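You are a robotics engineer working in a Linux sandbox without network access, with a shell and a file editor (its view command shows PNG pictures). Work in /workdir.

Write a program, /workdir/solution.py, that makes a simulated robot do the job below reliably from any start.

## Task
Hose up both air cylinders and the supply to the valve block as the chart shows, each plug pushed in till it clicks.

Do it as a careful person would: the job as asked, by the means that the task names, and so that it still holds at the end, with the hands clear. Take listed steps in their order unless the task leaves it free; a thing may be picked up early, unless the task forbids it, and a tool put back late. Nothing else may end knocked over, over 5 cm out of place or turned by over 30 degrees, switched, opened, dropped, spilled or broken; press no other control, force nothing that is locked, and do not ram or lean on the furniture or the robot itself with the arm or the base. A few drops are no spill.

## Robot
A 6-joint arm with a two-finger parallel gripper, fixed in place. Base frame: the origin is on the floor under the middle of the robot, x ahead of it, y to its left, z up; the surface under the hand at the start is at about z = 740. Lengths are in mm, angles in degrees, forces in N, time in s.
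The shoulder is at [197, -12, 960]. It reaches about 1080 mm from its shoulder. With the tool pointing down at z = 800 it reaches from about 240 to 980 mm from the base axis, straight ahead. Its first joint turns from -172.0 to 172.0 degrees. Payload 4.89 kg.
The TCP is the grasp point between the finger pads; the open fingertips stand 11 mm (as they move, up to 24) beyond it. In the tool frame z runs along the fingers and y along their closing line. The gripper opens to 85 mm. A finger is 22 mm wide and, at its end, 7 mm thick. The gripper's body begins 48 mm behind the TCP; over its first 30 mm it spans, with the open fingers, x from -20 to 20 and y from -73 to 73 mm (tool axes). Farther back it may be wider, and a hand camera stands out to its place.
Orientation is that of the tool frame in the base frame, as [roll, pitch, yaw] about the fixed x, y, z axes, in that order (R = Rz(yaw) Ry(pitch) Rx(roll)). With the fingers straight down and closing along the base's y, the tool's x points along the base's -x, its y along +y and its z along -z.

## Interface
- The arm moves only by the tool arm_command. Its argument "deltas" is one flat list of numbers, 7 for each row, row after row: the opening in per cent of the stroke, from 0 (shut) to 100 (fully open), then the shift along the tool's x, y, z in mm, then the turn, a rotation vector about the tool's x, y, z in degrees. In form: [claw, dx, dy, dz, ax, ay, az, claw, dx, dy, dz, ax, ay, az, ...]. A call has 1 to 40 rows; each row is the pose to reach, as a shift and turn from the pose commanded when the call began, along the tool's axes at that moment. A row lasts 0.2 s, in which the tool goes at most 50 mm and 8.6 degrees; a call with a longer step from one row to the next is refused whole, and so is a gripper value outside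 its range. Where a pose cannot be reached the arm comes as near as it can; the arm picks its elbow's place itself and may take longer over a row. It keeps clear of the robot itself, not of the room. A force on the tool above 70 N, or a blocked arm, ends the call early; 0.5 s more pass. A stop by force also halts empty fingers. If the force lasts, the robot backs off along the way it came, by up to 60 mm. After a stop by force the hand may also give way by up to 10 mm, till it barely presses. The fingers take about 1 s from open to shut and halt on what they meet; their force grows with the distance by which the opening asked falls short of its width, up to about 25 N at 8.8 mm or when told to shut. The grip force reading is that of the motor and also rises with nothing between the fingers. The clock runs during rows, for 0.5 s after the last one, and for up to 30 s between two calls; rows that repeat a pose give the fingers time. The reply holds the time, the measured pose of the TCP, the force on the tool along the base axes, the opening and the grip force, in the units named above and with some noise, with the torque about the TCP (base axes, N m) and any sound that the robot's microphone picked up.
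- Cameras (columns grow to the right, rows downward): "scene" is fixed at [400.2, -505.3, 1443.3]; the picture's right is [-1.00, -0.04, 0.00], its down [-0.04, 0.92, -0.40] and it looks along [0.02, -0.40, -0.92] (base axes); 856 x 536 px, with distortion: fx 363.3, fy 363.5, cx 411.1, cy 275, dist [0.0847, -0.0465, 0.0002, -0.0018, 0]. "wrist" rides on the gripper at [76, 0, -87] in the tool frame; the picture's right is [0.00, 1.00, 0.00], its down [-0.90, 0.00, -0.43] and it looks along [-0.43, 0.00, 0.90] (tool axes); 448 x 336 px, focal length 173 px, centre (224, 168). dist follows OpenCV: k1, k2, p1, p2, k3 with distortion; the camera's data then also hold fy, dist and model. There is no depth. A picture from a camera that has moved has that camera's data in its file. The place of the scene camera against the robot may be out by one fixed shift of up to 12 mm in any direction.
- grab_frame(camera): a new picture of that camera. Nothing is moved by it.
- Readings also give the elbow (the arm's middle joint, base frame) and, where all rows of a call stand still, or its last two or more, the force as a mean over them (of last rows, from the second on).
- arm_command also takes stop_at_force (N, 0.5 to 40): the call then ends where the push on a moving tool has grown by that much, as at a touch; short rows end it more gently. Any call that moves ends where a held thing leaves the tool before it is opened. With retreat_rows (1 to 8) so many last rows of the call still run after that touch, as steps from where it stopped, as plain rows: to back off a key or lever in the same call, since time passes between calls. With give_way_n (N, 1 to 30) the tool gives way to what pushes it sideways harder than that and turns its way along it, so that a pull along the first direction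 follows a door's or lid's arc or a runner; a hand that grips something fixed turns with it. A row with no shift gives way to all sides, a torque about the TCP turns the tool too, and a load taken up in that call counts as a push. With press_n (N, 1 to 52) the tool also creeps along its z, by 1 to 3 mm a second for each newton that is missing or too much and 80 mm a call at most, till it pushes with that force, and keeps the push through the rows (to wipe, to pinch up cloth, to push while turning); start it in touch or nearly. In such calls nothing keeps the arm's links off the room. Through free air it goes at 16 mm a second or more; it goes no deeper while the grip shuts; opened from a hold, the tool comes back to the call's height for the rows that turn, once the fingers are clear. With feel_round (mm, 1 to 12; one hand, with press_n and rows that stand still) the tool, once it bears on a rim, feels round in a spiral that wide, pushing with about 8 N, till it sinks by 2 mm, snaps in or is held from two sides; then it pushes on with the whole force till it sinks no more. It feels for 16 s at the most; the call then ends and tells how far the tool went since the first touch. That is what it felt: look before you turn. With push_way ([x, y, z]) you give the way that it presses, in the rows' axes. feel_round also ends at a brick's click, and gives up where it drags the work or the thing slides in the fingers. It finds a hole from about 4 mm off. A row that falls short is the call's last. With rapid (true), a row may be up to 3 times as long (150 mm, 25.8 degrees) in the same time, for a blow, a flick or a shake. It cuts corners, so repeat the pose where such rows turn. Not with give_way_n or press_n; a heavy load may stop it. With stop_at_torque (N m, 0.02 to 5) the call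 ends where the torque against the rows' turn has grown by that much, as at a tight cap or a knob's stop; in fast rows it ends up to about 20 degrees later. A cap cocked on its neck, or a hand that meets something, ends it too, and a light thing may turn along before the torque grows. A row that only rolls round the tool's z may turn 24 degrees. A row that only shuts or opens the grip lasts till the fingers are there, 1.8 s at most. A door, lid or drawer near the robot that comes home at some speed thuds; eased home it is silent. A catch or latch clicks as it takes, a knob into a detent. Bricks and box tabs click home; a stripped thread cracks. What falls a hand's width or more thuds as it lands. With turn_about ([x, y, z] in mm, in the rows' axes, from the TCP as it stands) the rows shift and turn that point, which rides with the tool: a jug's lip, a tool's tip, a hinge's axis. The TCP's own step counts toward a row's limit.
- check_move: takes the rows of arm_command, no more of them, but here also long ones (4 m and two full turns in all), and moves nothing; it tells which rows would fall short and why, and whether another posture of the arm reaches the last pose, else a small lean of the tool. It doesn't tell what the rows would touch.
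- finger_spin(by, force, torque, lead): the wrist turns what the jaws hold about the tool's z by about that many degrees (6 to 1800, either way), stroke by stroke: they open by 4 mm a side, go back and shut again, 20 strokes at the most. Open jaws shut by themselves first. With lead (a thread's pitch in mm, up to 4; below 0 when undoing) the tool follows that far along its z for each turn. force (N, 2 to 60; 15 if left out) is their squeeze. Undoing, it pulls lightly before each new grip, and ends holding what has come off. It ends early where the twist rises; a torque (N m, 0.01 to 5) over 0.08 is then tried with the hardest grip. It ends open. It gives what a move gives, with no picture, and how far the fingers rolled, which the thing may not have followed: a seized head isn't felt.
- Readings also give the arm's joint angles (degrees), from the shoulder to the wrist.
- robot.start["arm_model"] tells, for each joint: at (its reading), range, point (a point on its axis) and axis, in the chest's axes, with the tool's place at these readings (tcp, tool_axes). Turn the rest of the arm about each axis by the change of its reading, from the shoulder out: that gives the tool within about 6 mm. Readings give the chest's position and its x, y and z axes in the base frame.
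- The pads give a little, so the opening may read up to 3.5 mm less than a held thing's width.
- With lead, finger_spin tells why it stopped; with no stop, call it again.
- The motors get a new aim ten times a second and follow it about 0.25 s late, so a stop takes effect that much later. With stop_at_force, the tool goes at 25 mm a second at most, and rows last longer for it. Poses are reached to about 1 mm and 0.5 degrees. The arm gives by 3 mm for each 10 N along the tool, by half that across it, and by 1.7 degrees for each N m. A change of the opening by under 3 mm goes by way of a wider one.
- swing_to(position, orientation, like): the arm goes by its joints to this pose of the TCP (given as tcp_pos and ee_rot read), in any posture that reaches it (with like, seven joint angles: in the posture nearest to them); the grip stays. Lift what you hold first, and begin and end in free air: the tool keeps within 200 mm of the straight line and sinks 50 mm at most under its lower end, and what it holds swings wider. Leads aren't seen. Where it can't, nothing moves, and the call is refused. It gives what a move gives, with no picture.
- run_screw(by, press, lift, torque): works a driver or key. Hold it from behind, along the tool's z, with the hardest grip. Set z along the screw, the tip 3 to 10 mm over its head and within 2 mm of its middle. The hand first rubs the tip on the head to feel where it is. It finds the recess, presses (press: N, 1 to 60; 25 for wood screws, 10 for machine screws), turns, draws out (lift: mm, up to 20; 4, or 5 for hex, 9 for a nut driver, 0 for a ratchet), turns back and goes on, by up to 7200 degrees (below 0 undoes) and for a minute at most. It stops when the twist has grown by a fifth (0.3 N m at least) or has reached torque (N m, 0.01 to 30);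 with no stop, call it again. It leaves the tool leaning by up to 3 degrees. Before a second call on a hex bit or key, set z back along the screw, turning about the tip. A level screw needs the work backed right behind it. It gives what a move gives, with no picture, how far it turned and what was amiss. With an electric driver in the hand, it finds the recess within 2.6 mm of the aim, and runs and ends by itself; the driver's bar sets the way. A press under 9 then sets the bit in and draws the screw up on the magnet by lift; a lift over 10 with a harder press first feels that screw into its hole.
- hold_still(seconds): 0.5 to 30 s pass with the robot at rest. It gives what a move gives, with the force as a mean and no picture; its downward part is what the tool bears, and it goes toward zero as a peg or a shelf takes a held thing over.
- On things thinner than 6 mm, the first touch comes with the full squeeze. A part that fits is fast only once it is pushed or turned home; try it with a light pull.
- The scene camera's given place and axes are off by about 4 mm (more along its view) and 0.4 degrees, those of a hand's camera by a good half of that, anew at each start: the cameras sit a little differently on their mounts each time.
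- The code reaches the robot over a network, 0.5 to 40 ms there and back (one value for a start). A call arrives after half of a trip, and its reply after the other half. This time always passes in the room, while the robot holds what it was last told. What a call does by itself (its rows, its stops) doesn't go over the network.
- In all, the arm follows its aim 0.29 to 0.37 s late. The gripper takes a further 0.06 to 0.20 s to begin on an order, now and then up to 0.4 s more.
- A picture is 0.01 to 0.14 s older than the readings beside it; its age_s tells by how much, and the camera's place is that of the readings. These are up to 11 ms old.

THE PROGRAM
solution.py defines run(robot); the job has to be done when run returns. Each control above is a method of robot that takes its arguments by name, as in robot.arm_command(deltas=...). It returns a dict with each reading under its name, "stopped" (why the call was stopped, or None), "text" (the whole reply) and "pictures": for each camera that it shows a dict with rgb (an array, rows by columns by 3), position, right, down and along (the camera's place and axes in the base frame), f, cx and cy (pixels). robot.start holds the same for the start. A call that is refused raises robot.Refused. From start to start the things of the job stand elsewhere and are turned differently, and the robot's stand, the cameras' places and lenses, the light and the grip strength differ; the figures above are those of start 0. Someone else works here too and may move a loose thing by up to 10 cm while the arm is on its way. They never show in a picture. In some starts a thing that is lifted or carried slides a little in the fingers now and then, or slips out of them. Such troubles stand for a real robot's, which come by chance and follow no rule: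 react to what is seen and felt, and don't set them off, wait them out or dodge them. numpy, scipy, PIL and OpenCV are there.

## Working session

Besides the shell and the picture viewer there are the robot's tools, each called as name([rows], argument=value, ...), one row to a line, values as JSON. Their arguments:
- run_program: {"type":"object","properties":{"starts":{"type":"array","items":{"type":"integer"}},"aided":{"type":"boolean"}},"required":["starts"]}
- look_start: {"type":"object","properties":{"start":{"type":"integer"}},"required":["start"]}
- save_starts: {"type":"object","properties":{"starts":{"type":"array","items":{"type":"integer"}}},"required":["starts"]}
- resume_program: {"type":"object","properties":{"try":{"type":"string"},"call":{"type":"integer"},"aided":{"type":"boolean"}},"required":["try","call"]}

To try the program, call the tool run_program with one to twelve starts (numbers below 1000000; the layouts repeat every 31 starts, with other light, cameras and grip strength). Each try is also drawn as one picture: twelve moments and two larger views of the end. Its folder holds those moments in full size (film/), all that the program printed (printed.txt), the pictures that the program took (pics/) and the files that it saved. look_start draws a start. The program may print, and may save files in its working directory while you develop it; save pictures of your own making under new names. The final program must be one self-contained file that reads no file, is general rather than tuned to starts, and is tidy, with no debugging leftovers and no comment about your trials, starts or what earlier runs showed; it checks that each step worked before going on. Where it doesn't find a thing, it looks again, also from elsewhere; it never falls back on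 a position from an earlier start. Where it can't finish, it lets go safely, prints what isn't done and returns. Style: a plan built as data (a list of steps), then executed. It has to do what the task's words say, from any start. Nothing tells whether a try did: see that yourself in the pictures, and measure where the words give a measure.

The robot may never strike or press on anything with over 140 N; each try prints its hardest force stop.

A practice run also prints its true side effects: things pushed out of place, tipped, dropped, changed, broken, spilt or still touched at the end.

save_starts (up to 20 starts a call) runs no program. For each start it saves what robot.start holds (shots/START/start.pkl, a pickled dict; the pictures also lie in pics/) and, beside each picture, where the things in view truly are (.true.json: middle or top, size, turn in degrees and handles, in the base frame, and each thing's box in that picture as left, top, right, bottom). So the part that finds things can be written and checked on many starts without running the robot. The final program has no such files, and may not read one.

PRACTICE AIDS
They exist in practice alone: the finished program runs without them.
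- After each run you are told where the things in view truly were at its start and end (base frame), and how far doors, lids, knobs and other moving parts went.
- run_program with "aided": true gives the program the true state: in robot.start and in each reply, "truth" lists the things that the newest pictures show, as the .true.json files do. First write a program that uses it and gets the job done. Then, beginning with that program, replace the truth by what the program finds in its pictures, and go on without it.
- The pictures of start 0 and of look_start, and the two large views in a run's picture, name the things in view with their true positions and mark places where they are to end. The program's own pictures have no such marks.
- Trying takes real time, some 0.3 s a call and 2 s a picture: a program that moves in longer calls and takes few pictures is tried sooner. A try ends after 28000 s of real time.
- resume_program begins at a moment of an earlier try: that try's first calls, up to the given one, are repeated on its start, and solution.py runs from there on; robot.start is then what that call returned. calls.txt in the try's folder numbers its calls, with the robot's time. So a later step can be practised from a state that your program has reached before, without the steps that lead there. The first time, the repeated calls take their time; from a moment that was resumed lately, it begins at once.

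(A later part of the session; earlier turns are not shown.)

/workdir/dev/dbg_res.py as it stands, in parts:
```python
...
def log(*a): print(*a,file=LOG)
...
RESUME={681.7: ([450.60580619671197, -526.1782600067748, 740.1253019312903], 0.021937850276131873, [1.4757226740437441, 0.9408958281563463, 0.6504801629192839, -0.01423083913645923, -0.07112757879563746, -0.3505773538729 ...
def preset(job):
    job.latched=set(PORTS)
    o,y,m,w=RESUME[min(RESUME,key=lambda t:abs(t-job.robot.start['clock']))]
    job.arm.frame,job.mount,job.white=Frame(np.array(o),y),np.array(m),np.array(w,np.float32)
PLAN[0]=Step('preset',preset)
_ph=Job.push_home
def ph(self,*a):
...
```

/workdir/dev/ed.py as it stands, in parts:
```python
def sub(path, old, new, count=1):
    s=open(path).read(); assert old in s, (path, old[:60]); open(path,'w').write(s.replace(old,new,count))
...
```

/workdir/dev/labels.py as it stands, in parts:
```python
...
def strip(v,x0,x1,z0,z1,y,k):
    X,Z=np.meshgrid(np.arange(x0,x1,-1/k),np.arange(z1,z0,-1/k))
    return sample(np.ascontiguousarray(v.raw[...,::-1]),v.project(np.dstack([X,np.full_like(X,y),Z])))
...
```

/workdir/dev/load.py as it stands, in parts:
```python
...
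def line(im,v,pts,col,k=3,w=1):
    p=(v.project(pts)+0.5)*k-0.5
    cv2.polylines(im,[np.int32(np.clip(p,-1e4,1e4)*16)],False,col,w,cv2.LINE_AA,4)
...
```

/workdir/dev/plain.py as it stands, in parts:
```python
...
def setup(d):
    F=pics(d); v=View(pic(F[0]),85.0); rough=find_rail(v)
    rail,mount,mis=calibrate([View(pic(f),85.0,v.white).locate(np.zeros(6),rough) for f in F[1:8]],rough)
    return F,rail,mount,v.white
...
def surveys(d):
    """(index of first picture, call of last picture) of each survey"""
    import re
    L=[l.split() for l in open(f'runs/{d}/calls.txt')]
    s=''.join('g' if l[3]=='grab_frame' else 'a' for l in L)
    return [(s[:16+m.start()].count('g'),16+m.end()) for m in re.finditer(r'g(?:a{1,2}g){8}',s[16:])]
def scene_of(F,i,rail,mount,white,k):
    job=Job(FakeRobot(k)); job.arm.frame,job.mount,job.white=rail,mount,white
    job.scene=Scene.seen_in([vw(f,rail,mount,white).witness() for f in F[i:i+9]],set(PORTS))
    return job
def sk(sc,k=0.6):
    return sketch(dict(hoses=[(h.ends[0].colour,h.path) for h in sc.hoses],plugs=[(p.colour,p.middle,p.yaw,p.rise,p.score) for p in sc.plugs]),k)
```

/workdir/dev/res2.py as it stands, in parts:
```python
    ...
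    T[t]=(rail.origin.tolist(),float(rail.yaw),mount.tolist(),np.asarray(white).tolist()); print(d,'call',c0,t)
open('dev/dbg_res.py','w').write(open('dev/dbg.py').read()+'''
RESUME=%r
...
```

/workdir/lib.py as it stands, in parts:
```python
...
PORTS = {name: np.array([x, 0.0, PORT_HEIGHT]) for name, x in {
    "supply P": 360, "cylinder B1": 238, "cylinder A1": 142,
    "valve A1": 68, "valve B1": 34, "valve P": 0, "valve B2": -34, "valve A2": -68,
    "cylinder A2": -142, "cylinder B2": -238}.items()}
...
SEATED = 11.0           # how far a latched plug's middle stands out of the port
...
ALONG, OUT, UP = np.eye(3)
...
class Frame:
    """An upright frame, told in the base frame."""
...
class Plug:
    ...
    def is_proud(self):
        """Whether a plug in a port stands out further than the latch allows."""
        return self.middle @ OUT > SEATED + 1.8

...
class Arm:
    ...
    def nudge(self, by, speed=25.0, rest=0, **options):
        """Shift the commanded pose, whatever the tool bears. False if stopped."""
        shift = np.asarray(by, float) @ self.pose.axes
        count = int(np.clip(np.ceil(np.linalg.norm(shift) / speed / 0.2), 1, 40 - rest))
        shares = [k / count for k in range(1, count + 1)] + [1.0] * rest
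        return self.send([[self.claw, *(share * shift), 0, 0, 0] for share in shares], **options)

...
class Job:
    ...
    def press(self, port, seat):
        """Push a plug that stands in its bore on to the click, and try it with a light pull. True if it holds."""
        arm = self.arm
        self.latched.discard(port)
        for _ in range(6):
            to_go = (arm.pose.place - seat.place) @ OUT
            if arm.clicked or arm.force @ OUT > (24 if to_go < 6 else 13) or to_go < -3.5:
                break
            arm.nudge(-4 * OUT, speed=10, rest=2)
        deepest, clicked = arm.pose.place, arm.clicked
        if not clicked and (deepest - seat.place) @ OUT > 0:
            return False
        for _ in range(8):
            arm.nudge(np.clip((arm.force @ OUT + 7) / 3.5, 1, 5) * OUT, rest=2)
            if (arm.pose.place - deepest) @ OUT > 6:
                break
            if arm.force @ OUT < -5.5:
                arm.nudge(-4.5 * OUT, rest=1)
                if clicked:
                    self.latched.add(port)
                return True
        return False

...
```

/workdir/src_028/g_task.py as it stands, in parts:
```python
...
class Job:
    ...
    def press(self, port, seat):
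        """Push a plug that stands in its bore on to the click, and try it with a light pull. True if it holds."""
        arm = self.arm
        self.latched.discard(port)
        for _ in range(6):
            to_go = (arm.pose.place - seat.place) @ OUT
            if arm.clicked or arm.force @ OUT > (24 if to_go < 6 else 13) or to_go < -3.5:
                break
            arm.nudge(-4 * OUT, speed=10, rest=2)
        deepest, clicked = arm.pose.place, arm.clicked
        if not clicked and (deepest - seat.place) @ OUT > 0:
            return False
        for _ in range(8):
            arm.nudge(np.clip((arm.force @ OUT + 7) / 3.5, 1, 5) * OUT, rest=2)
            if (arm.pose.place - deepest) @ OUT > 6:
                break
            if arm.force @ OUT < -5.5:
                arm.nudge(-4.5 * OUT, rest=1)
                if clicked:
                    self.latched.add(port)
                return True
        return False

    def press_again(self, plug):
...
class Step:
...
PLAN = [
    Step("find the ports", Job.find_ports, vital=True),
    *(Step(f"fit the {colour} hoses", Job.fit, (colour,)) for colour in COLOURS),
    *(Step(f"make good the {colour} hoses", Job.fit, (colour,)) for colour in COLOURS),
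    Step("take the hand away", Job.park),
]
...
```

```bash
cd /workdir && export PYTHONPATH=$PYTHONPATH:/workdir/dev:/workdir; python3 - <<'E'
from ed import sub
g='src/g_task.py'
sub(g,'''                arm.nudge(-4.5 * OUT, rest=1)
                if clicked:
                    self.latched.add(port)
                return True
        return False
''','''                if self.bottom_out() and clicked:
                    self.latched.add(port)
                return True
        return False

    def bottom_out(self):
        """Push the plug on, harder than the port's grip resists, and ease off. True if it met the port's bottom."""
        arm = self.arm
        for _ in range(6):
            arm.nudge(-np.clip((19 - arm.force @ OUT) / 3.5, 1.5, 5) * OUT, speed=10, rest=2)
            push = arm.force @ OUT
            if push > 16:
                break
        arm.nudge((push - 4) / 3.5 * OUT, rest=1)
        return push > 16
''')
import glob,re,numpy as np
vals={}
for f in glob.glob('runs/02[03]_*/log.txt'):
    for l in open(f):
        m=re.search(r'\} \d+ ((?:[\d.]+ ?){10})$',l.strip())
        if m and len(m.group(1).split())==10:
            for c,v in zip('bbbbyyyyrr',m.group(1).split()): vals.setdefault(c,[]).append(float(v))
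for c,v in vals.items(): print(c,len(v),np.percentile(v,[0,5,50,95,100]))
# most push the pads gave before sliding, per try
from plain import *
F,rail,mount,white=setup('028_start217')
open('dev/dbg_res.py','w').write(open('dev/dbg.py').read()+'''
def preset(job):
    job.latched=set(PORTS)-{'valve P'}
    job.arm.frame,job.mount,job.white=Frame(np.array(%r),%r),np.array(%r),np.array(%r,np.float32)
PLAN[0]=Step('preset',preset)
'''%(rail.origin.tolist(),float(rail.yaw),mount.tolist(),np.asarray(white).tolist()))
E
python3 build.py dev/dbg_res.py
```

```text
b 96 [ 8.1  8.5  9.2 10.1 10.9]
y 96 [ 8.     9.1    9.8   10.675 11.2  ]
r 48 [ 9.    9.2   9.8  10.86 11.8 ]
```

resume_program(try="028_start217", call=518)

```text
start 217: the program ran to its end; ended at 1044 s after 65 calls; force stops 0; side effects: none; picture: runs/032_start217/film.png
truly, at the start (base frame, mm): red air hose middle [568.0, -346.0, 743.0]; red hose plug middle [883.0, -350.0, 747.0], turned 1.0 degrees; red hose plug middle [253.0, -342.0, 747.0], turned 1.0 degrees; yellow air hose middle [605.0, -377.0, 744.0]; yellow hose plug middle [834.0, -387.0, 747.0], turned 0.0 degrees; yellow hose plug middle [375.0, -366.0, 747.0], turned 0.0 degrees; yellow air hose middle [492.0, -470.0, 744.0]; yellow hose plug middle [717.0, -438.0, 747.0], turned 4.0 degrees; yellow hose plug middle [284.0, -559.0, 747.0], turned 43.0 degrees; blue air hose middle [699.0, -534.0, 744.0]; blue hose plug middle [859.0, -518.0, 747.0], turned 5.0 degrees; blue hose plug middle [540.0, -549.0, 747.0], turned 5.0 degrees; blue air hose middle [230.0, -596.0, 798.0]; blue hose plug middle [336.0, -688.0, 760.0], turned -22.0 degrees; blue hose plug middle [117.0, -501.0, 752.0], turned -76.0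 degrees
truly, at the end (base frame, mm): red air hose middle [682.0, -429.0, 761.0]; red hose plug middle [860.0, -568.0, 787.0], turned -1.0 degrees; red hose plug middle [500.0, -568.0, 787.0], turned 23.0 degrees; yellow air hose middle [364.0, -455.0, 765.0]; yellow hose plug middle [262.0, -567.0, 787.0], turned -22.0 degrees; yellow hose plug middle [466.0, -568.0, 787.0], turned 3.0 degrees; yellow air hose middle [636.0, -455.0, 764.0]; yellow hose plug middle [738.0, -568.0, 786.0], turned -10.0 degrees; yellow hose plug middle [534.0, -568.0, 787.0], turned 141.0 degrees; blue air hose middle [395.0, -480.0, 780.0]; blue hose plug middle [432.0, -568.0, 787.0], turned -1.0 degrees; blue hose plug middle [358.0, -568.0, 787.0], turned -180.0 degrees; blue air hose middle [606.0, -480.0, 785.0]; blue hose plug middle [642.0, -568.0, 787.0], turned 1.0 degrees; blue hose plug middle [568.0, -568.0, 787.0], turned -4.0 degrees
All five hoses are plugged in at both ends.
wall 165 cpu 17 pics 22
```

```bash
cd /workdir && sed -n '/> push_home/,/> survey/p' runs/032_start217/log.txt | cut -c1-150; python3 - <<'E'
# in earlier debug runs: the forces met while pushing, to see whether weak grips can give 16 N
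import glob,re,numpy as np
for f in sorted(glob.glob('runs/02[03]_*/log.txt')):
    best=0; pulls=[]; on=False
    for l in open(f):
        if l.startswith('> push_home'): on=True
        if l.startswith('> let_go'): on=False
        m=re.search(r'F \[\s*(\S+)\s+(\S+)\s+(\S+?)\s*\]',l)
        if on and m: best=max(best,float(m.group(2))); pulls.append(float(m.group(2)))
    print(f[9:17],'%.0f/%.0f'%(best,min(pulls)),end='; ')
E
```

```text
> push_home valve P 0 [call 32]
    #33 t997 Pose[ 0.5 56.  66.6][90.2  0.1 -0.1] F [ 0.1 -0.4  0.2] gap 14.7   
    #34 t998 Pose[ 0.1 41.3 64. ][90.1  0.1 -0.1] F [ 0.3  0.6 -0.3] gap 14.7   
    #35 t1001 Pose[-0.1 30.  64.5][90.2 -0.1 -0.2] F [ 0.2  3.5 -1.7] gap 14.7   
> press valve P Pose[ 0.  21.4 63.8][90. -0.  0.] [call 35]
    #36 t1002 Pose[ 0.  26.8 64.2][90.2 -0.2 -0.1] F [ 0.4  6.5 -0.1] gap 14.7   
    #37 t1004 Pose[ 0.  23.5 64.5][90.1 -0.2 -0.1] F [-1.2 12.   2.3] gap 14.7   
    #38 t1006 Pose[ 0.2 21.1 64.3][90.1 -0.4 -0. ] F [-2.3 14.1  3.3] gap 14.7  ['heard: snap'] 
    #39 t1007 Pose[ 0.1 21.2 64.1][90.1  0.  -0.1] F [-0.3  1.4 -0.2] gap 14.7   
    #40 t1008 Pose[ 0.  21.4 63.9][90.2  0.4 -0.2] F [ 1.9 -7.7 -1.9] gap 14.7   
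    #41 t1010 Pose[ 0.  21.3 64.2][90.2 -0.1 -0.1] F [0.3 6.  1.2] gap 14.7   
    #42 t1011 Pose[ 0.  21.1 64.4][90.2 -0.5 -0.1] F [ 0.1 15.4  3. ] gap 14.7   
    #43 t1012 Pose[ 0.1 20.7 64.3][90.2 -0.9 -0. ] F [-2.9 20.9  3.7] gap 14.7   
    #44 t1013 Pose[ 0.1 20.9 64.1][90.1 -0.4 -0. ] F [-1.3  7.4  0.5] gap 14.7   
< press True 
< plug_in None pics 10-13
> let_go [call 44]
    #45 t1015 Pose[ 0.1 20.9 64.1][90.1 -0.5 -0. ] F [0.1 0.1 0.2] gap 26.6   
    #46 t1016 Pose[ -0.2  18.7 125.8][90.1 -0.1  0.3] F [-0.8 -0.2  0.6] gap 26.6   
> survey [call 46]
start157 20/-10; start160 20/-9; start163 18/-9; start164 19/-9; start167 14/-10; start168 18/-8; start169 21/-8; start170 13/-9; start171 13/-10; start172 15/-9; start173 18/-9; start174 29/-8; start165 15/-10; start175 20/-8; start176 19/-9; start177 20/-8; start178 16/-7; start179 17/-9; start180 17/-9; start181 16/-9; start182 12/-9; start183 12/-9; start184 23/-10; start185 18/-9; 
```

```bash
cd /workdir && export PYTHONPATH=$PYTHONPATH:/workdir/dev:/workdir; python3 - <<'E'
from ed import sub
sub('src/c_hoses.py','return self.middle @ OUT > SEATED + 1.8','return self.middle @ OUT > SEATED + 1.3')
sub('src/g_task.py','''        """Push a plug that stands in its bore on to the click, and try it with a light pull. True if it holds."""''',
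'''        """Push a plug that stands in its bore on to the click, pull it lightly and push it home. True if it holds."""''')
E
python3 build.py; cmp solution.py lib.py && python3 -c "import lib" && awk 'length>120' solution.py | wc -l; grep -n -i -E "open\(|pickle|debug|truth|preset" solution.py; diff solution_028.py solution.py; cp -r src src_033; cp solution.py solution_033.py
```

```text
0
376c376
<         return self.middle @ OUT > SEATED + 1.8
---
>         return self.middle @ OUT > SEATED + 1.3
1360c1360
<         """Push a plug that stands in its bore on to the click, and try it with a light pull. True if it holds."""
---
>         """Push a plug that stands in its bore on to the click, pull it lightly and push it home. True if it holds."""
1376,1377c1376
<                 arm.nudge(-4.5 * OUT, rest=1)
<                 if clicked:
---
>                 if self.bottom_out() and clicked:
1380a1380,1390
> 
>     def bottom_out(self):
>         """Push the plug on, harder than the port's grip resists, and ease off. True if it met the port's bottom."""
>         arm = self.arm
>         for _ in range(6):
>             arm.nudge(-np.clip((19 - arm.force @ OUT) / 3.5, 1.5, 5) * OUT, speed=10, rest=2)
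>             push = arm.force @ OUT
>             if push > 16:
>                 break
>         arm.nudge((push - 4) / 3.5 * OUT, rest=1)
>         return push > 16
```

run_program(starts=[230,231,233,234,235,236,237,238,239,241,242,248], aided=false)

```text
start 230: the program ran to its end; ended at 1142 s after 627 calls; force stops 0; side effects: none; picture: runs/033_start230/film.png
truly, at the start (base frame, mm): red air hose middle [534.0, -479.0, 743.0]; red hose plug middle [838.0, -400.0, 747.0], turned 19.0 degrees; red hose plug middle [228.0, -556.0, 747.0], turned 19.0 degrees; yellow air hose middle [556.0, -429.0, 746.0]; yellow hose plug middle [766.0, -506.0, 748.0], turned 144.0 degrees; yellow hose plug middle [329.0, -416.0, 747.0], turned 4.0 degrees; yellow air hose middle [336.0, -437.0, 745.0]; yellow hose plug middle [566.0, -434.0, 747.0], turned 94.0 degrees; yellow hose plug middle [106.0, -431.0, 747.0], turned -93.0 degrees; blue air hose middle [622.0, -567.0, 744.0]; blue hose plug middle [781.0, -553.0, 747.0], turned 5.0 degrees; blue hose plug middle [462.0, -580.0, 747.0], turned 4.0 degrees; blue air hose middle [253.0, -486.0, 744.0]; blue hose plug middle [410.0, -458.0, 747.0], turned 7.0 degrees; blue hose plug middle [99.0, -529.0, 747.0], turned 25.0 degrees
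truly, at the end (base frame, mm): red air hose middle [581.0, -478.0, 760.0]; red hose plug middle [760.0, -618.0, 787.0], turned -22.0 degrees; red hose plug middle [400.0, -618.0, 787.0], turned 170.0 degrees; yellow air hose middle [536.0, -505.0, 766.0]; yellow hose plug middle [638.0, -618.0, 787.0], turned 5.0 degrees; yellow hose plug middle [434.0, -618.0, 787.0], turned 174.0 degrees; yellow air hose middle [264.0, -506.0, 767.0]; yellow hose plug middle [366.0, -618.0, 787.0], turned -1.0 degrees; yellow hose plug middle [162.0, -618.0, 787.0], turned 0.0 degrees; blue air hose middle [507.0, -530.0, 780.0]; blue hose plug middle [468.0, -618.0, 787.0], turned -32.0 degrees; blue hose plug middle [542.0, -618.0, 787.0], turned -12.0 degrees; blue air hose middle [297.0, -530.0, 780.0]; blue hose plug middle [332.0, -618.0, 787.0], turned 133.0 degrees; blue hose plug middle [258.0, -618.0, 787.0], turned 156.0 degrees
Setback with the yellow hose from valve B2 to cylinder B2: the plug did not go in.
All five hoses are plugged in at both ends.

start 231: the program ran to its end; ended at 992 s after 540 calls; force stops 0; side effects: none; picture: runs/033_start231/film.png
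truly, at the start (base frame, mm): red air hose middle [631.0, -305.0, 743.0]; red hose plug middle [946.0, -298.0, 747.0], turned 3.0 degrees; red hose plug middle [316.0, -312.0, 747.0], turned 3.0 degrees; yellow air hose middle [606.0, -427.0, 746.0]; yellow hose plug middle [834.0, -400.0, 747.0], turned 1.0 degrees; yellow hose plug middle [379.0, -467.0, 747.0], turned 8.0 degrees; yellow air hose middle [569.0, -423.0, 744.0]; yellow hose plug middle [792.0, -480.0, 747.0], turned -3.0 degrees; yellow hose plug middle [346.0, -369.0, 747.0], turned -6.0 degrees; blue air hose middle [778.0, -464.0, 747.0]; blue hose plug middle [936.0, -475.0, 747.0], turned -18.0 degrees; blue hose plug middle [621.0, -485.0, 748.0], turned -165.0 degrees; blue air hose middle [327.0, -494.0, 744.0]; blue hose plug middle [487.0, -494.0, 747.0], turned -1.0 degrees; blue hose plug middle [167.0, -493.0, 747.0], turned 0.0 degrees
truly, at the end (base frame, mm): red air hose middle [733.0, -379.0, 761.0]; red hose plug middle [550.0, -518.0, 787.0], turned -128.0 degrees; red hose plug middle [910.0, -518.0, 787.0], turned 179.0 degrees; yellow air hose middle [686.0, -405.0, 766.0]; yellow hose plug middle [788.0, -518.0, 787.0], turned -115.0 degrees; yellow hose plug middle [584.0, -518.0, 787.0], turned 177.0 degrees; yellow air hose middle [414.0, -405.0, 766.0]; yellow hose plug middle [312.0, -518.0, 787.0], turned -7.0 degrees; yellow hose plug middle [516.0, -518.0, 787.0], turned 124.0 degrees; blue air hose middle [444.0, -430.0, 779.0]; blue hose plug middle [482.0, -518.0, 787.0], turned -152.0 degrees; blue hose plug middle [408.0, -518.0, 787.0], turned 173.0 degrees; blue air hose middle [657.0, -430.0, 779.0]; blue hose plug middle [692.0, -518.0, 787.0],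 turned 180.0 degrees; blue hose plug middle [618.0, -518.0, 787.0], turned 173.0 degrees
All five hoses are plugged in at both ends.

start 233: the program ran to its end; ended at 1056 s after 560 calls; force stops 0; side effects: none; picture: runs/033_start233/film.png
truly, at the start (base frame, mm): red air hose middle [479.0, -445.0, 745.0]; red hose plug middle [788.0, -502.0, 747.0], turned -8.0 degrees; red hose plug middle [170.0, -392.0, 747.0], turned 9.0 degrees; yellow air hose middle [502.0, -464.0, 744.0]; yellow hose plug middle [727.0, -418.0, 747.0], turned 4.0 degrees; yellow hose plug middle [276.0, -506.0, 747.0], turned 3.0 degrees; yellow air hose middle [314.0, -543.0, 744.0]; yellow hose plug middle [539.0, -589.0, 747.0], turned -7.0 degrees; yellow hose plug middle [89.0, -497.0, 747.0], turned -9.0 degrees; blue air hose middle [501.0, -601.0, 744.0]; blue hose plug middle [661.0, -603.0, 747.0], turned -1.0 degrees; blue hose plug middle [341.0, -599.0, 747.0], turned 0.0 degrees; blue air hose middle [267.0, -456.0, 744.0]; blue hose plug middle [427.0, -458.0, 747.0], turned -1.0 degrees; blue hose plug middle [107.0, -455.0, 747.0], turned 0.0 degrees
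truly, at the end (base frame, mm): red air hose middle [581.0, -479.0, 761.0]; red hose plug middle [760.0, -618.0, 787.0], turned -1.0 degrees; red hose plug middle [400.0, -618.0, 787.0], turned 17.0 degrees; yellow air hose middle [536.0, -505.0, 766.0]; yellow hose plug middle [434.0, -618.0, 787.0], turned -10.0 degrees; yellow hose plug middle [638.0, -618.0, 787.0], turned 4.0 degrees; yellow air hose middle [264.0, -505.0, 767.0]; yellow hose plug middle [366.0, -618.0, 787.0], turned -180.0 degrees; yellow hose plug middle [162.0, -618.0, 787.0], turned 163.0 degrees; blue air hose middle [507.0, -530.0, 779.0]; blue hose plug middle [468.0, -618.0, 787.0], turned -81.0 degrees; blue hose plug middle [542.0, -618.0, 787.0], turned 6.0 degrees; blue air hose middle [297.0, -530.0, 780.0]; blue hose plug middle [332.0, -618.0, 787.0], turned -177.0 degrees; blue hose plug middle [258.0, -618.0, 787.0], turned 177.0 degrees
All five hoses are plugged in at both ends.

start 234: the program ran to its end; ended at 1159 s after 660 calls; force stops 0; side effects: none; picture: runs/033_start234/film.png
truly, at the start (base frame, mm): red air hose middle [305.0, -296.0, 743.0]; red hose plug middle [618.0, -260.0, 747.0], turned 9.0 degrees; red hose plug middle [-8.0, -332.0, 747.0], turned 8.0 degrees; yellow air hose middle [591.0, -357.0, 744.0]; yellow hose plug middle [821.0, -368.0, 747.0], turned 4.0 degrees; yellow hose plug middle [361.0, -346.0, 747.0], turned 0.0 degrees; yellow air hose middle [398.0, -408.0, 745.0]; yellow hose plug middle [616.0, -481.0, 748.0], turned 157.0 degrees; yellow hose plug middle [176.0, -350.0, 747.0], turned -17.0 degrees; blue air hose middle [664.0, -463.0, 744.0]; blue hose plug middle [504.0, -463.0, 747.0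], turned -10.0 degrees; blue air hose middle [230.0, -459.0, 744.0]; blue hose plug middle [389.0, -478.0, 747.0], turned -7.0 degrees; blue hose plug middle [71.0, -440.0, 747.0], turned -7.0 degrees
truly, at the end (base frame, mm): red air hose middle [582.0, -379.0, 761.0]; red hose plug middle [760.0, -518.0, 787.0], turned -3.0 degrees; red hose plug middle [400.0, -518.0, 787.0], turned 159.0 degrees; yellow air hose middle [264.0, -406.0, 765.0]; yellow hose plug middle [366.0, -518.0, 787.0], turned -160.0 degrees; yellow hose plug middle [162.0, -518.0, 787.0], turned 5.0 degrees; yellow air hose middle [536.0, -405.0, 765.0]; yellow hose plug middle [434.0, -518.0, 787.0], turned -171.0 degrees; yellow hose plug middle [638.0, -518.0, 787.0], turned 3.0 degrees; blue air hose middle [297.0, -430.0, 779.0]; blue hose plug middle [258.0, -518.0, 787.0], turned 1.0 degrees; blue hose plug middle [332.0, -518.0, 787.0], turned 2.0 degrees; blue air hose middle [507.0, -430.0, 779.0]; blue hose plug middle [542.0, -518.0, 787.0], turned 179.0 degrees; blue hose plug middle [468.0, -518.0, 787.0], turned 144.0 degrees
Setback with the blue hose from valve A2 to cylinder A2: something is in the fingers' way.
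Setback with the yellow hose from valve B2 to cylinder B2: something is in the fingers' way.
Setback with the yellow hose from valve B2 to cylinder B2: something is in the fingers' way.
All five hoses are plugged in at both ends.

start 235: the program ran to its end; ended at 1030 s after 536 calls; force stops 0; side effects: none; picture: runs/033_start235/film.png
truly, at the start (base frame, mm): red air hose middle [362.0, -356.0, 743.0]; red hose plug middle [673.0, -389.0, 747.0], turned 9.0 degrees; red hose plug middle [50.0, -329.0, 747.0], turned 5.0 degrees; yellow air hose middle [510.0, -327.0, 746.0]; yellow hose plug middle [735.0, -351.0, 747.0], turned -108.0 degrees; yellow hose plug middle [289.0, -372.0, 748.0], turned 116.0 degrees; yellow air hose middle [398.0, -429.0, 744.0]; yellow hose plug middle [621.0, -486.0, 747.0], turned -8.0 degrees; yellow hose plug middle [176.0, -371.0, 747.0], turned -13.0 degrees; blue air hose middle [677.0, -429.0, 744.0]; blue hose plug middle [836.0, -415.0, 747.0], turned 7.0 degrees; blue hose plug middle [517.0, -436.0, 747.0], turned -1.0 degrees; blue air hose middle [286.0, -373.0, 750.0]; blue hose plug middle [441.0, -395.0, 748.0], turned -90.0 degrees; blue hose plug middle [150.0, -296.0, 748.0], turned 53.0 degrees
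truly, at the end (base frame, mm): red air hose middle [631.0, -379.0, 761.0]; red hose plug middle [450.0, -518.0, 787.0], turned -38.0 degrees; red hose plug middle [810.0, -518.0, 787.0], turned 6.0 degrees; yellow air hose middle [586.0, -405.0, 767.0]; yellow hose plug middle [688.0, -518.0, 787.0], turned -180.0 degrees; yellow hose plug middle [484.0, -518.0, 787.0], turned 180.0 degrees; yellow air hose middle [314.0, -405.0, 766.0]; yellow hose plug middle [416.0, -518.0, 787.0], turned -179.0 degrees; yellow hose plug middle [212.0, -518.0, 787.0], turned 83.0 degrees; blue air hose middle [347.0, -430.0, 780.0]; blue hose plug middle [308.0, -518.0, 787.0], turned -171.0 degrees; blue hose plug middle [382.0, -518.0, 787.0], turned 178.0 degrees; blue air hose middle [553.0, -429.0, 781.0]; blue hose plug middle [592.0, -518.0, 787.0], turned 180.0 degrees; blue hose plug middle [518.0, -518.0, 787.0], turned -180.0 degrees
All five hoses are plugged in at both ends.

start 236: the program ran to its end; ended at 1199 s after 606 calls; force stops 0; side effects: none; picture: runs/033_start236/film.png
truly, at the start (base frame, mm): red air hose middle [680.0, -422.0, 743.0]; red hose plug middle [990.0, -371.0, 747.0], turned 7.0 degrees; red hose plug middle [374.0, -491.0, 747.0], turned 27.0 degrees; yellow air hose middle [663.0, -375.0, 744.0]; yellow hose plug middle [892.0, -356.0, 747.0], turned 3.0 degrees; yellow hose plug middle [438.0, -419.0, 747.0], turned 16.0 degrees; yellow air hose middle [444.0, -366.0, 746.0]; yellow hose plug middle [668.0, -409.0, 748.0], turned 163.0 degrees; yellow hose plug middle [217.0, -375.0, 747.0], turned 18.0 degrees; blue air hose middle [711.0, -447.0, 747.0]; blue hose plug middle [862.0, -501.0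, 747.0], turned -27.0 degrees; blue hose plug middle [556.0, -410.0, 748.0], turned 171.0 degrees; blue air hose middle [432.0, -440.0, 747.0]; blue hose plug middle [586.0, -484.0, 748.0], turned 160.0 degrees; blue hose plug middle [275.0, -414.0, 747.0], turned -2.0 degrees
truly, at the end (base frame, mm): red air hose middle [732.0, -379.0, 761.0]; red hose plug middle [910.0, -518.0, 787.0], turned -1.0 degrees; red hose plug middle [550.0, -518.0, 787.0], turned 19.0 degrees; yellow air hose middle [685.0, -405.0, 766.0]; yellow hose plug middle [788.0, -518.0, 787.0], turned -159.0 degrees; yellow hose plug middle [584.0, -518.0, 787.0], turned 172.0 degrees; yellow air hose middle [414.0, -405.0, 766.0]; yellow hose plug middle [516.0, -518.0, 787.0], turned -172.0 degrees; yellow hose plug middle [312.0, -518.0, 787.0], turned 9.0 degrees; blue air hose middle [447.0, -430.0, 781.0]; blue hose plug middle [482.0, -518.0, 787.0], turned 180.0 degrees; blue hose plug middle [408.0, -518.0, 787.0], turned -180.0 degrees; blue air hose middle [657.0, -430.0, 781.0]; blue hose plug middle [692.0, -518.0, 787.0], turned 1.0 degrees; blue hose plug middle [618.0, -518.0, 787.0], turned -165.0 degrees
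Setback with the blue hose from valve A2 to cylinder A2: something is in the fingers' way.
Setback with the yellow hose from valve B1 to cylinder B1: no plug of that hose is clearly in sight.
All five hoses are plugged in at both ends.

start 237: the program ran to its end; ended at 989 s after 539 calls; force stops 0; side effects: none; picture: runs/033_start237/film.png
truly, at the start (base frame, mm): red air hose middle [482.0, -401.0, 743.0]; red hose plug middle [792.0, -453.0, 747.0], turned -8.0 degrees; red hose plug middle [171.0, -348.0, 747.0], turned -8.0 degrees; yellow air hose middle [632.0, -376.0, 744.0]; yellow hose plug middle [861.0, -394.0, 747.0], turned -2.0 degrees; yellow hose plug middle [403.0, -357.0, 747.0], turned -3.0 degrees; yellow air hose middle [408.0, -538.0, 744.0]; yellow hose plug middle [638.0, -533.0, 747.0], turned 4.0 degrees; yellow hose plug middle [178.0, -543.0, 747.0], turned 2.0 degrees; blue air hose middle [780.0, -483.0, 744.0]; blue hose plug middle [939.0, -501.0, 747.0], turned -7.0 degrees; blue hose plug middle [621.0, -466.0, 747.0], turned -6.0 degrees; blue air hose middle [376.0, -481.0, 744.0]; blue hose plug middle [532.0, -519.0, 747.0], turned -15.0 degrees; blue hose plug middle [221.0, -443.0, 747.0], turned -14.0 degrees
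truly, at the end (base frame, mm): red air hose middle [733.0, -429.0, 761.0]; red hose plug middle [550.0, -568.0, 787.0], turned -174.0 degrees; red hose plug middle [910.0, -568.0, 787.0], turned 179.0 degrees; yellow air hose middle [687.0, -455.0, 766.0]; yellow hose plug middle [788.0, -568.0, 787.0], turned -3.0 degrees; yellow hose plug middle [584.0, -568.0, 787.0], turned 168.0 degrees; yellow air hose middle [414.0, -455.0, 765.0]; yellow hose plug middle [516.0, -568.0, 787.0], turned -168.0 degrees; yellow hose plug middle [312.0, -568.0, 787.0], turned 40.0 degrees; blue air hose middle [657.0, -480.0, 780.0]; blue hose plug middle [692.0, -568.0, 787.0], turned 74.0 degrees; blue hose plug middle [618.0, -568.0, 787.0], turned 110.0 degrees; blue air hose middle [447.0, -480.0, 779.0]; blue hose plug middle [482.0, -568.0, 787.0], turned -15.0 degrees; blue hose plug middle [408.0, -568.0, 787.0], turned 170.0 degrees
All five hoses are plugged in at both ends.

start 238: the program ran to its end; ended at 1088 s after 579 calls; force stops 0; side effects: none; picture: runs/033_start238/film.png
truly, at the start (base frame, mm): red air hose middle [407.0, -371.0, 743.0]; red hose plug middle [721.0, -383.0, 747.0], turned 0.0 degrees; red hose plug middle [92.0, -359.0, 747.0], turned 0.0 degrees; yellow air hose middle [661.0, -358.0, 744.0]; yellow hose plug middle [889.0, -389.0, 747.0], turned -4.0 degrees; yellow hose plug middle [433.0, -328.0, 747.0], turned -5.0 degrees; yellow air hose middle [390.0, -438.0, 744.0]; yellow hose plug middle [613.0, -497.0, 747.0], turned -11.0 degrees; yellow hose plug middle [168.0, -380.0, 747.0], turned -12.0 degrees; blue air hose middle [690.0, -445.0, 744.0]; blue hose plug middle [849.0, -465.0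, 747.0], turned -7.0 degrees; blue hose plug middle [532.0, -426.0, 747.0], turned -8.0 degrees; blue air hose middle [247.0, -512.0, 744.0]; blue hose plug middle [404.0, -482.0, 747.0], turned 11.0 degrees; blue hose plug middle [90.0, -543.0, 747.0], turned 10.0 degrees
truly, at the end (base frame, mm): red air hose middle [682.0, -379.0, 761.0]; red hose plug middle [500.0, -518.0, 787.0], turned 6.0 degrees; red hose plug middle [860.0, -518.0, 787.0], turned 179.0 degrees; yellow air hose middle [364.0, -405.0, 766.0]; yellow hose plug middle [466.0, -518.0, 787.0], turned -179.0 degrees; yellow hose plug middle [262.0, -518.0, 787.0], turned 170.0 degrees; yellow air hose middle [636.0, -405.0, 766.0]; yellow hose plug middle [534.0, -518.0, 787.0], turned 0.0 degrees; yellow hose plug middle [738.0, -518.0, 787.0], turned 0.0 degrees; blue air hose middle [607.0, -430.0, 779.0]; blue hose plug middle [642.0, -518.0, 787.0], turned -178.0 degrees; blue hose plug middle [568.0, -518.0, 787.0], turned 153.0 degrees; blue air hose middle [397.0, -430.0, 778.0]; blue hose plug middle [432.0, -518.0, 787.0], turned -107.0 degrees; blue hose plug middle [358.0, -518.0, 787.0], turned 78.0 degrees
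Setback with the yellow hose from valve B2 to cylinder B2: something is in the fingers' way.
Setback with the yellow hose from valve B1 to cylinder B1: something is in the fingers' way.
All five hoses are plugged in at both ends.

start 239: the program ran to its end; ended at 984 s after 521 calls; force stops 0; side effects: none; picture: runs/033_start239/film.png
truly, at the start (base frame, mm): red air hose middle [592.0, -325.0, 745.0]; red hose plug middle [902.0, -280.0, 747.0], turned 0.0 degrees; red hose plug middle [288.0, -403.0, 748.0], turned 36.0 degrees; yellow air hose middle [648.0, -342.0, 744.0]; yellow hose plug middle [875.0, -361.0, 747.0], turned 2.0 degrees; yellow hose plug middle [443.0, -256.0, 747.0], turned -54.0 degrees; yellow air hose middle [390.0, -387.0, 746.0]; yellow hose plug middle [618.0, -420.0, 747.0], turned 84.0 degrees; yellow hose plug middle [166.0, -337.0, 747.0], turned -109.0 degrees; blue air hose middle [682.0, -432.0, 744.0]; blue hose plug middle [842.0, -440.0, 747.0], turned -6.0 degrees; blue hose plug middle [523.0, -422.0, 747.0], turned -8.0 degrees; blue air hose middle [221.0, -444.0, 744.0]; blue hose plug middle [373.0, -495.0, 747.0], turned -19.0 degrees; blue hose plug middle [69.0, -394.0, 747.0], turned -19.0 degrees
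truly, at the end (base frame, mm): red air hose middle [631.0, -378.0, 761.0]; red hose plug middle [810.0, -518.0, 787.0], turned -94.0 degrees; red hose plug middle [450.0, -518.0, 787.0], turned 31.0 degrees; yellow air hose middle [586.0, -405.0, 766.0]; yellow hose plug middle [688.0, -518.0, 787.0], turned -11.0 degrees; yellow hose plug middle [484.0, -518.0, 787.0], turned 10.0 degrees; yellow air hose middle [314.0, -406.0, 768.0]; yellow hose plug middle [416.0, -518.0, 787.0], turned 0.0 degrees; yellow hose plug middle [212.0, -518.0, 787.0], turned 0.0 degrees; blue air hose middle [344.0, -430.0, 779.0]; blue hose plug middle [382.0, -518.0, 787.0], turned -113.0 degrees; blue hose plug middle [308.0, -518.0, 787.0], turned 96.0 degrees; blue air hose middle [554.0, -430.0, 780.0]; blue hose plug middle [518.0, -518.0, 787.0], turned 23.0 degrees; blue hose plug middle [592.0, -518.0, 787.0], turned 59.0 degrees
All five hoses are plugged in at both ends.

start 241: the program ran to its end; ended at 1215 s after 653 calls; force stops 0; side effects: none; picture: runs/033_start241/film.png
truly, at the start (base frame, mm): red air hose middle [465.0, -432.0, 743.0]; red hose plug middle [773.0, -487.0, 747.0], turned 3.0 degrees; red hose plug middle [157.0, -374.0, 747.0], turned 5.0 degrees; yellow air hose middle [598.0, -414.0, 745.0]; yellow hose plug middle [827.0, -403.0, 747.0], turned 6.0 degrees; yellow hose plug middle [374.0, -459.0, 748.0], turned -161.0 degrees; yellow air hose middle [425.0, -480.0, 744.0]; yellow hose plug middle [655.0, -492.0, 747.0], turned -1.0 degrees; yellow hose plug middle [195.0, -468.0, 747.0], turned 1.0 degrees; blue air hose middle [741.0, -533.0, 744.0]; blue hose plug middle [901.0, -517.0, 747.0],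 turned 5.0 degrees; blue hose plug middle [582.0, -549.0, 747.0], turned 5.0 degrees; blue air hose middle [266.0, -586.0, 744.0]; blue hose plug middle [424.0, -565.0, 747.0], turned 7.0 degrees; blue hose plug middle [107.0, -607.0, 747.0], turned 7.0 degrees
truly, at the end (base frame, mm): red air hose middle [683.0, -479.0, 761.0]; red hose plug middle [860.0, -618.0, 787.0], turned -1.0 degrees; red hose plug middle [500.0, -618.0, 787.0], turned 3.0 degrees; yellow air hose middle [636.0, -506.0, 765.0]; yellow hose plug middle [738.0, -618.0, 787.0], turned -2.0 degrees; yellow hose plug middle [534.0, -618.0, 787.0], turned 71.0 degrees; yellow air hose middle [364.0, -506.0, 765.0]; yellow hose plug middle [466.0, -618.0, 787.0], turned -175.0 degrees; yellow hose plug middle [262.0, -618.0, 787.0], turned 71.0 degrees; blue air hose middle [605.0, -530.0, 780.0]; blue hose plug middle [568.0, -618.0, 787.0], turned 0.0 degrees; blue hose plug middle [642.0, -618.0, 787.0], turned 170.0 degrees; blue air hose middle [395.0, -530.0, 779.0]; blue hose plug middle [432.0, -618.0, 787.0], turned -162.0 degrees; blue hose plug middle [358.0, -618.0, 787.0], turned 180.0 degrees
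Setback with the blue hose from valve A2 to cylinder A2: something is in the fingers' way.
Setback with the blue hose from valve A2 to cylinder A2: something is in the fingers' way.
All five hoses are plugged in at both ends.

start 242: the program ran to its end; ended at 2011 s after 1253 calls; force stops 0; side effects: ca yellow2 hose a on the floor; ca yellow2 hose b on the floor; picture: runs/033_start242/film.png
truly, at the start (base frame, mm): red air hose middle [411.0, -395.0, 744.0]; red hose plug middle [720.0, -380.0, 747.0], turned -20.0 degrees; red hose plug middle [101.0, -406.0, 747.0], turned -15.0 degrees; yellow air hose middle [662.0, -425.0, 744.0]; yellow hose plug middle [884.0, -366.0, 747.0], turned 17.0 degrees; yellow hose plug middle [439.0, -484.0, 747.0], turned 16.0 degrees; yellow air hose middle [397.0, -355.0, 748.0]; yellow hose plug middle [625.0, -373.0, 748.0], turned -104.0 degrees; yellow hose plug middle [169.0, -372.0, 748.0], turned 102.0 degrees; blue air hose middle [735.0, -481.0, 744.0]; blue hose plug middle [895.0, -482.0, 747.0], turned 23.0 degrees; blue hose plug middle [575.0, -480.0, 747.0], turned -44.0 degrees; blue air hose middle [398.0, -376.0, 747.0]; blue hose plug middle [548.0, -431.0, 748.0], turned 155.0 degrees; blue hose plug middle [242.0, -344.0, 748.0], turned 53.0 degrees
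truly, at the end (base frame, mm): red air hose middle [683.0, -379.0, 760.0]; red hose plug middle [860.0, -518.0, 787.0], turned -2.0 degrees; red hose plug middle [500.0, -518.0, 787.0], turned 139.0 degrees; yellow air hose middle [395.0, -363.0, 757.0]; yellow hose plug middle [262.0, -518.0, 787.0], turned 163.0 degrees; yellow hose plug middle [603.0, -279.0, 748.0], turned 87.0 degrees; yellow air hose middle [409.0, -204.0, 4.0]; blue air hose middle [607.0, -430.0, 781.0]; blue hose plug middle [642.0, -518.0, 787.0], turned 160.0 degrees; blue hose plug middle [568.0, -518.0, 787.0], turned -2.0 degrees; blue air hose middle [395.0, -429.0, 780.0]; blue hose plug middle [432.0, -517.0, 787.0], turned -2.0 degrees; blue hose plug middle [358.0, -518.0, 787.0], turned 122.0 degrees
 yellow hose from valve B2 to cylinder B2: there is no place to take hold of the hose.
Setback with the yellow hose from valve B2 to cylinder B2: there is no place to take hold of the hose.
Setback with the yellow hose from valve B2 to cylinder B2: there is no place to take hold of the hose.
Setback with the yellow hose from valve B2 to cylinder B2: the fingers did not close on the right thing.
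Setback with the yellow hose from valve B2 to cylinder B2: there is no place to take hold of the hose.
Setback with the yellow hose from valve B2 to cylinder B2: there is no place to take hold of the hose.
Setback with the yellow hose from valve B2 to cylinder B2: there is no place to take hold of the hose.
Could not fit the yellow hoses (the yellow hose from valve B2 to cylinder B2: there is no place to take hold of the hose).
Setback with the yellow hose from valve B2 to cylinder B2: no plug of that hose is clearly in sight.
Setback with the yellow hose from valve B2 to cylinder B2: there is no place to take hold of the hose.
Setback with the yellow hose from valve B2 to cylinder B2: there is no place to take hold of the hose.
Setback with the yellow hose from valve B2 to cylinder B2: there is no place to take hold of the hose.
Setback with the yellow hose from valve B2 to cylinder B2: there is no place to take hold of the hose.
Setback with the yellow hose from valve B2 to cylinder B2: there is no place to take hold of the hose.
Setback with the yellow hose from valve B2 to cylinder B2: there is no place to take hold of the hose.
Setback with the yellow hose from valve B2 to cylinder B2: there is no place to take hold of the hose.
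Setback with the yellow hose from valve B2 to cylinder B2: there is no place to take hold of the hose.
Setback with the yellow hose from valve B2 to cylinder B2: there is no place to take hold of the hose.
Setback with the yellow hose from valve B2 to cylinder B2: there is no place to take hold of the hose.
Setback with the yellow hose from valve B2 to cylinder B2: there is no place to take hold of the hose.
Setback with the yellow hose from valve B2 to cylinder B2: there is no place to take hold of the hose.
Setback with the yellow hose from valve B2 to cylinder B2: there is no place to take hold of the hose.
Could not make good the yellow hoses (the yellow hose from valve B2 to cylinder B2: there is no place to take hold of the hose).
Not done: the yellow hose from valve B1 to cylinder B1; the yellow hose from valve B2 to cylinder B2

start 248: the program ran to its end; ended at 1189 s after 655 calls; force stops 0; side effects: none; picture: runs/033_start248/film.png
truly, at the start (base frame, mm): red air hose middle [568.0, -346.0, 743.0]; red hose plug middle [883.0, -350.0, 747.0], turned 1.0 degrees; red hose plug middle [253.0, -342.0, 747.0], turned 1.0 degrees; yellow air hose middle [605.0, -377.0, 744.0]; yellow hose plug middle [834.0, -387.0, 747.0], turned 0.0 degrees; yellow hose plug middle [375.0, -366.0, 747.0], turned 0.0 degrees; yellow air hose middle [492.0, -470.0, 744.0]; yellow hose plug middle [717.0, -438.0, 747.0], turned 4.0 degrees; yellow hose plug middle [284.0, -559.0, 747.0], turned 43.0 degrees; blue air hose middle [699.0, -534.0, 744.0]; blue hose plug middle [859.0, -518.0, 747.0], turned 5.0 degrees; blue hose plug middle [540.0, -549.0, 747.0], turned 5.0 degrees; blue air hose middle [230.0, -596.0, 798.0]; blue hose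 plug middle [336.0, -688.0, 760.0], turned -22.0 degrees; blue hose plug middle [117.0, -501.0, 752.0], turned -76.0 degrees
truly, at the end (base frame, mm): red air hose middle [683.0, -429.0, 761.0]; red hose plug middle [860.0, -568.0, 787.0], turned 0.0 degrees; red hose plug middle [500.0, -568.0, 787.0], turned -29.0 degrees; yellow air hose middle [364.0, -455.0, 766.0]; yellow hose plug middle [262.0, -568.0, 787.0], turned -161.0 degrees; yellow hose plug middle [466.0, -568.0, 787.0], turned 6.0 degrees; yellow air hose middle [636.0, -455.0, 767.0]; yellow hose plug middle [738.0, -568.0, 787.0], turned -40.0 degrees; yellow hose plug middle [534.0, -568.0, 787.0], turned 177.0 degrees; blue air hose middle [394.0, -480.0, 780.0]; blue hose plug middle [432.0, -568.0, 787.0], turned -14.0 degrees; blue hose plug middle [358.0, -568.0, 787.0], turned 176.0 degrees; blue air hose middle [606.0, -480.0, 786.0]; blue hose plug middle [642.0, -568.0, 787.0], turned 0.0 degrees; blue hose plug middle [568.0, -568.0, 787.0], turned -1.0 degrees
Setback with the blue hose from valve A1 to cylinder A1: something is in the fingers' way.
Setback with the blue hose from valve A1 to cylinder A1: something is in the fingers' way.
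Setback with the red hose from valve P to supply P: something is in the fingers' way.
All five hoses are plugged in at both ends.
```

```bash
cd /workdir; export PYTHONPATH=$PYTHONPATH:/workdir/dev:/workdir; head -14 runs/033_start242/printed.txt | cut -c18-; python3 - <<'E'
from plain import *
d='033_start242'; F,rail,mount,white=setup(d); S=surveys(d); print(rail.origin,len(S),[c for _,c in S[:16]]); ims=[]
for n in range(0,15):
    job=scene_of(F,S[n][0],rail,mount,white,25); im=sk(job.scene,0.5); cv2.line(im,(0,int(415*.5)),(500,int(415*.5)),(255,255,255),1)
    cv2.putText(im,'%d @%d'%(n,S[n][1]),(5,18),0,0.6,(0,255,0),2); ims.append(im)
cv2.imwrite('v/a.png',np.vstack([np.hstack(ims[i:i+3]) for i in range(0,15,3)]))
E
```

```text
blue hose from valve A2 to cylinder A2: it slipped out of the fingers.
blue hose from valve A2 to cylinder A2: something is in the fingers' way.
yellow hose from valve B2 to cylinder B2: the plug did not go in.
yellow hose from valve B2 to cylinder B2: the hose is caught.
yellow hose from valve B2 to cylinder B2: the plug has slid too far in the fingers.
yellow hose from valve B2 to cylinder B2: no plug of that hose is clearly in sight.
yellow hose from valve B2 to cylinder B2: there is no place to take hold of the hose.
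yellow hose from valve B2 to cylinder B2: there is no place to take hold of the hose.
yellow hose from valve B2 to cylinder B2: there is no place to take hold of the hose.
yellow hose from valve B2 to cylinder B2: there is no place to take hold of the hose.
yellow hose from valve B2 to cylinder B2: there is no place to take hold of the hose.
yellow hose from valve B2 to cylinder B2: there is no place to take hold of the hose.
yellow hose from valve B2 to cylinder B2: there is no place to take hold of the hose.
yellow hose from valve B2 to cylinder B2: there is no place to take hold of the hose.
[ 499.9 -527.3  739.7] 45 [34, 86, 133, 163, 191, 243, 290, 385, 416, 479, 528, 546, 564, 582, 600, 618]
```

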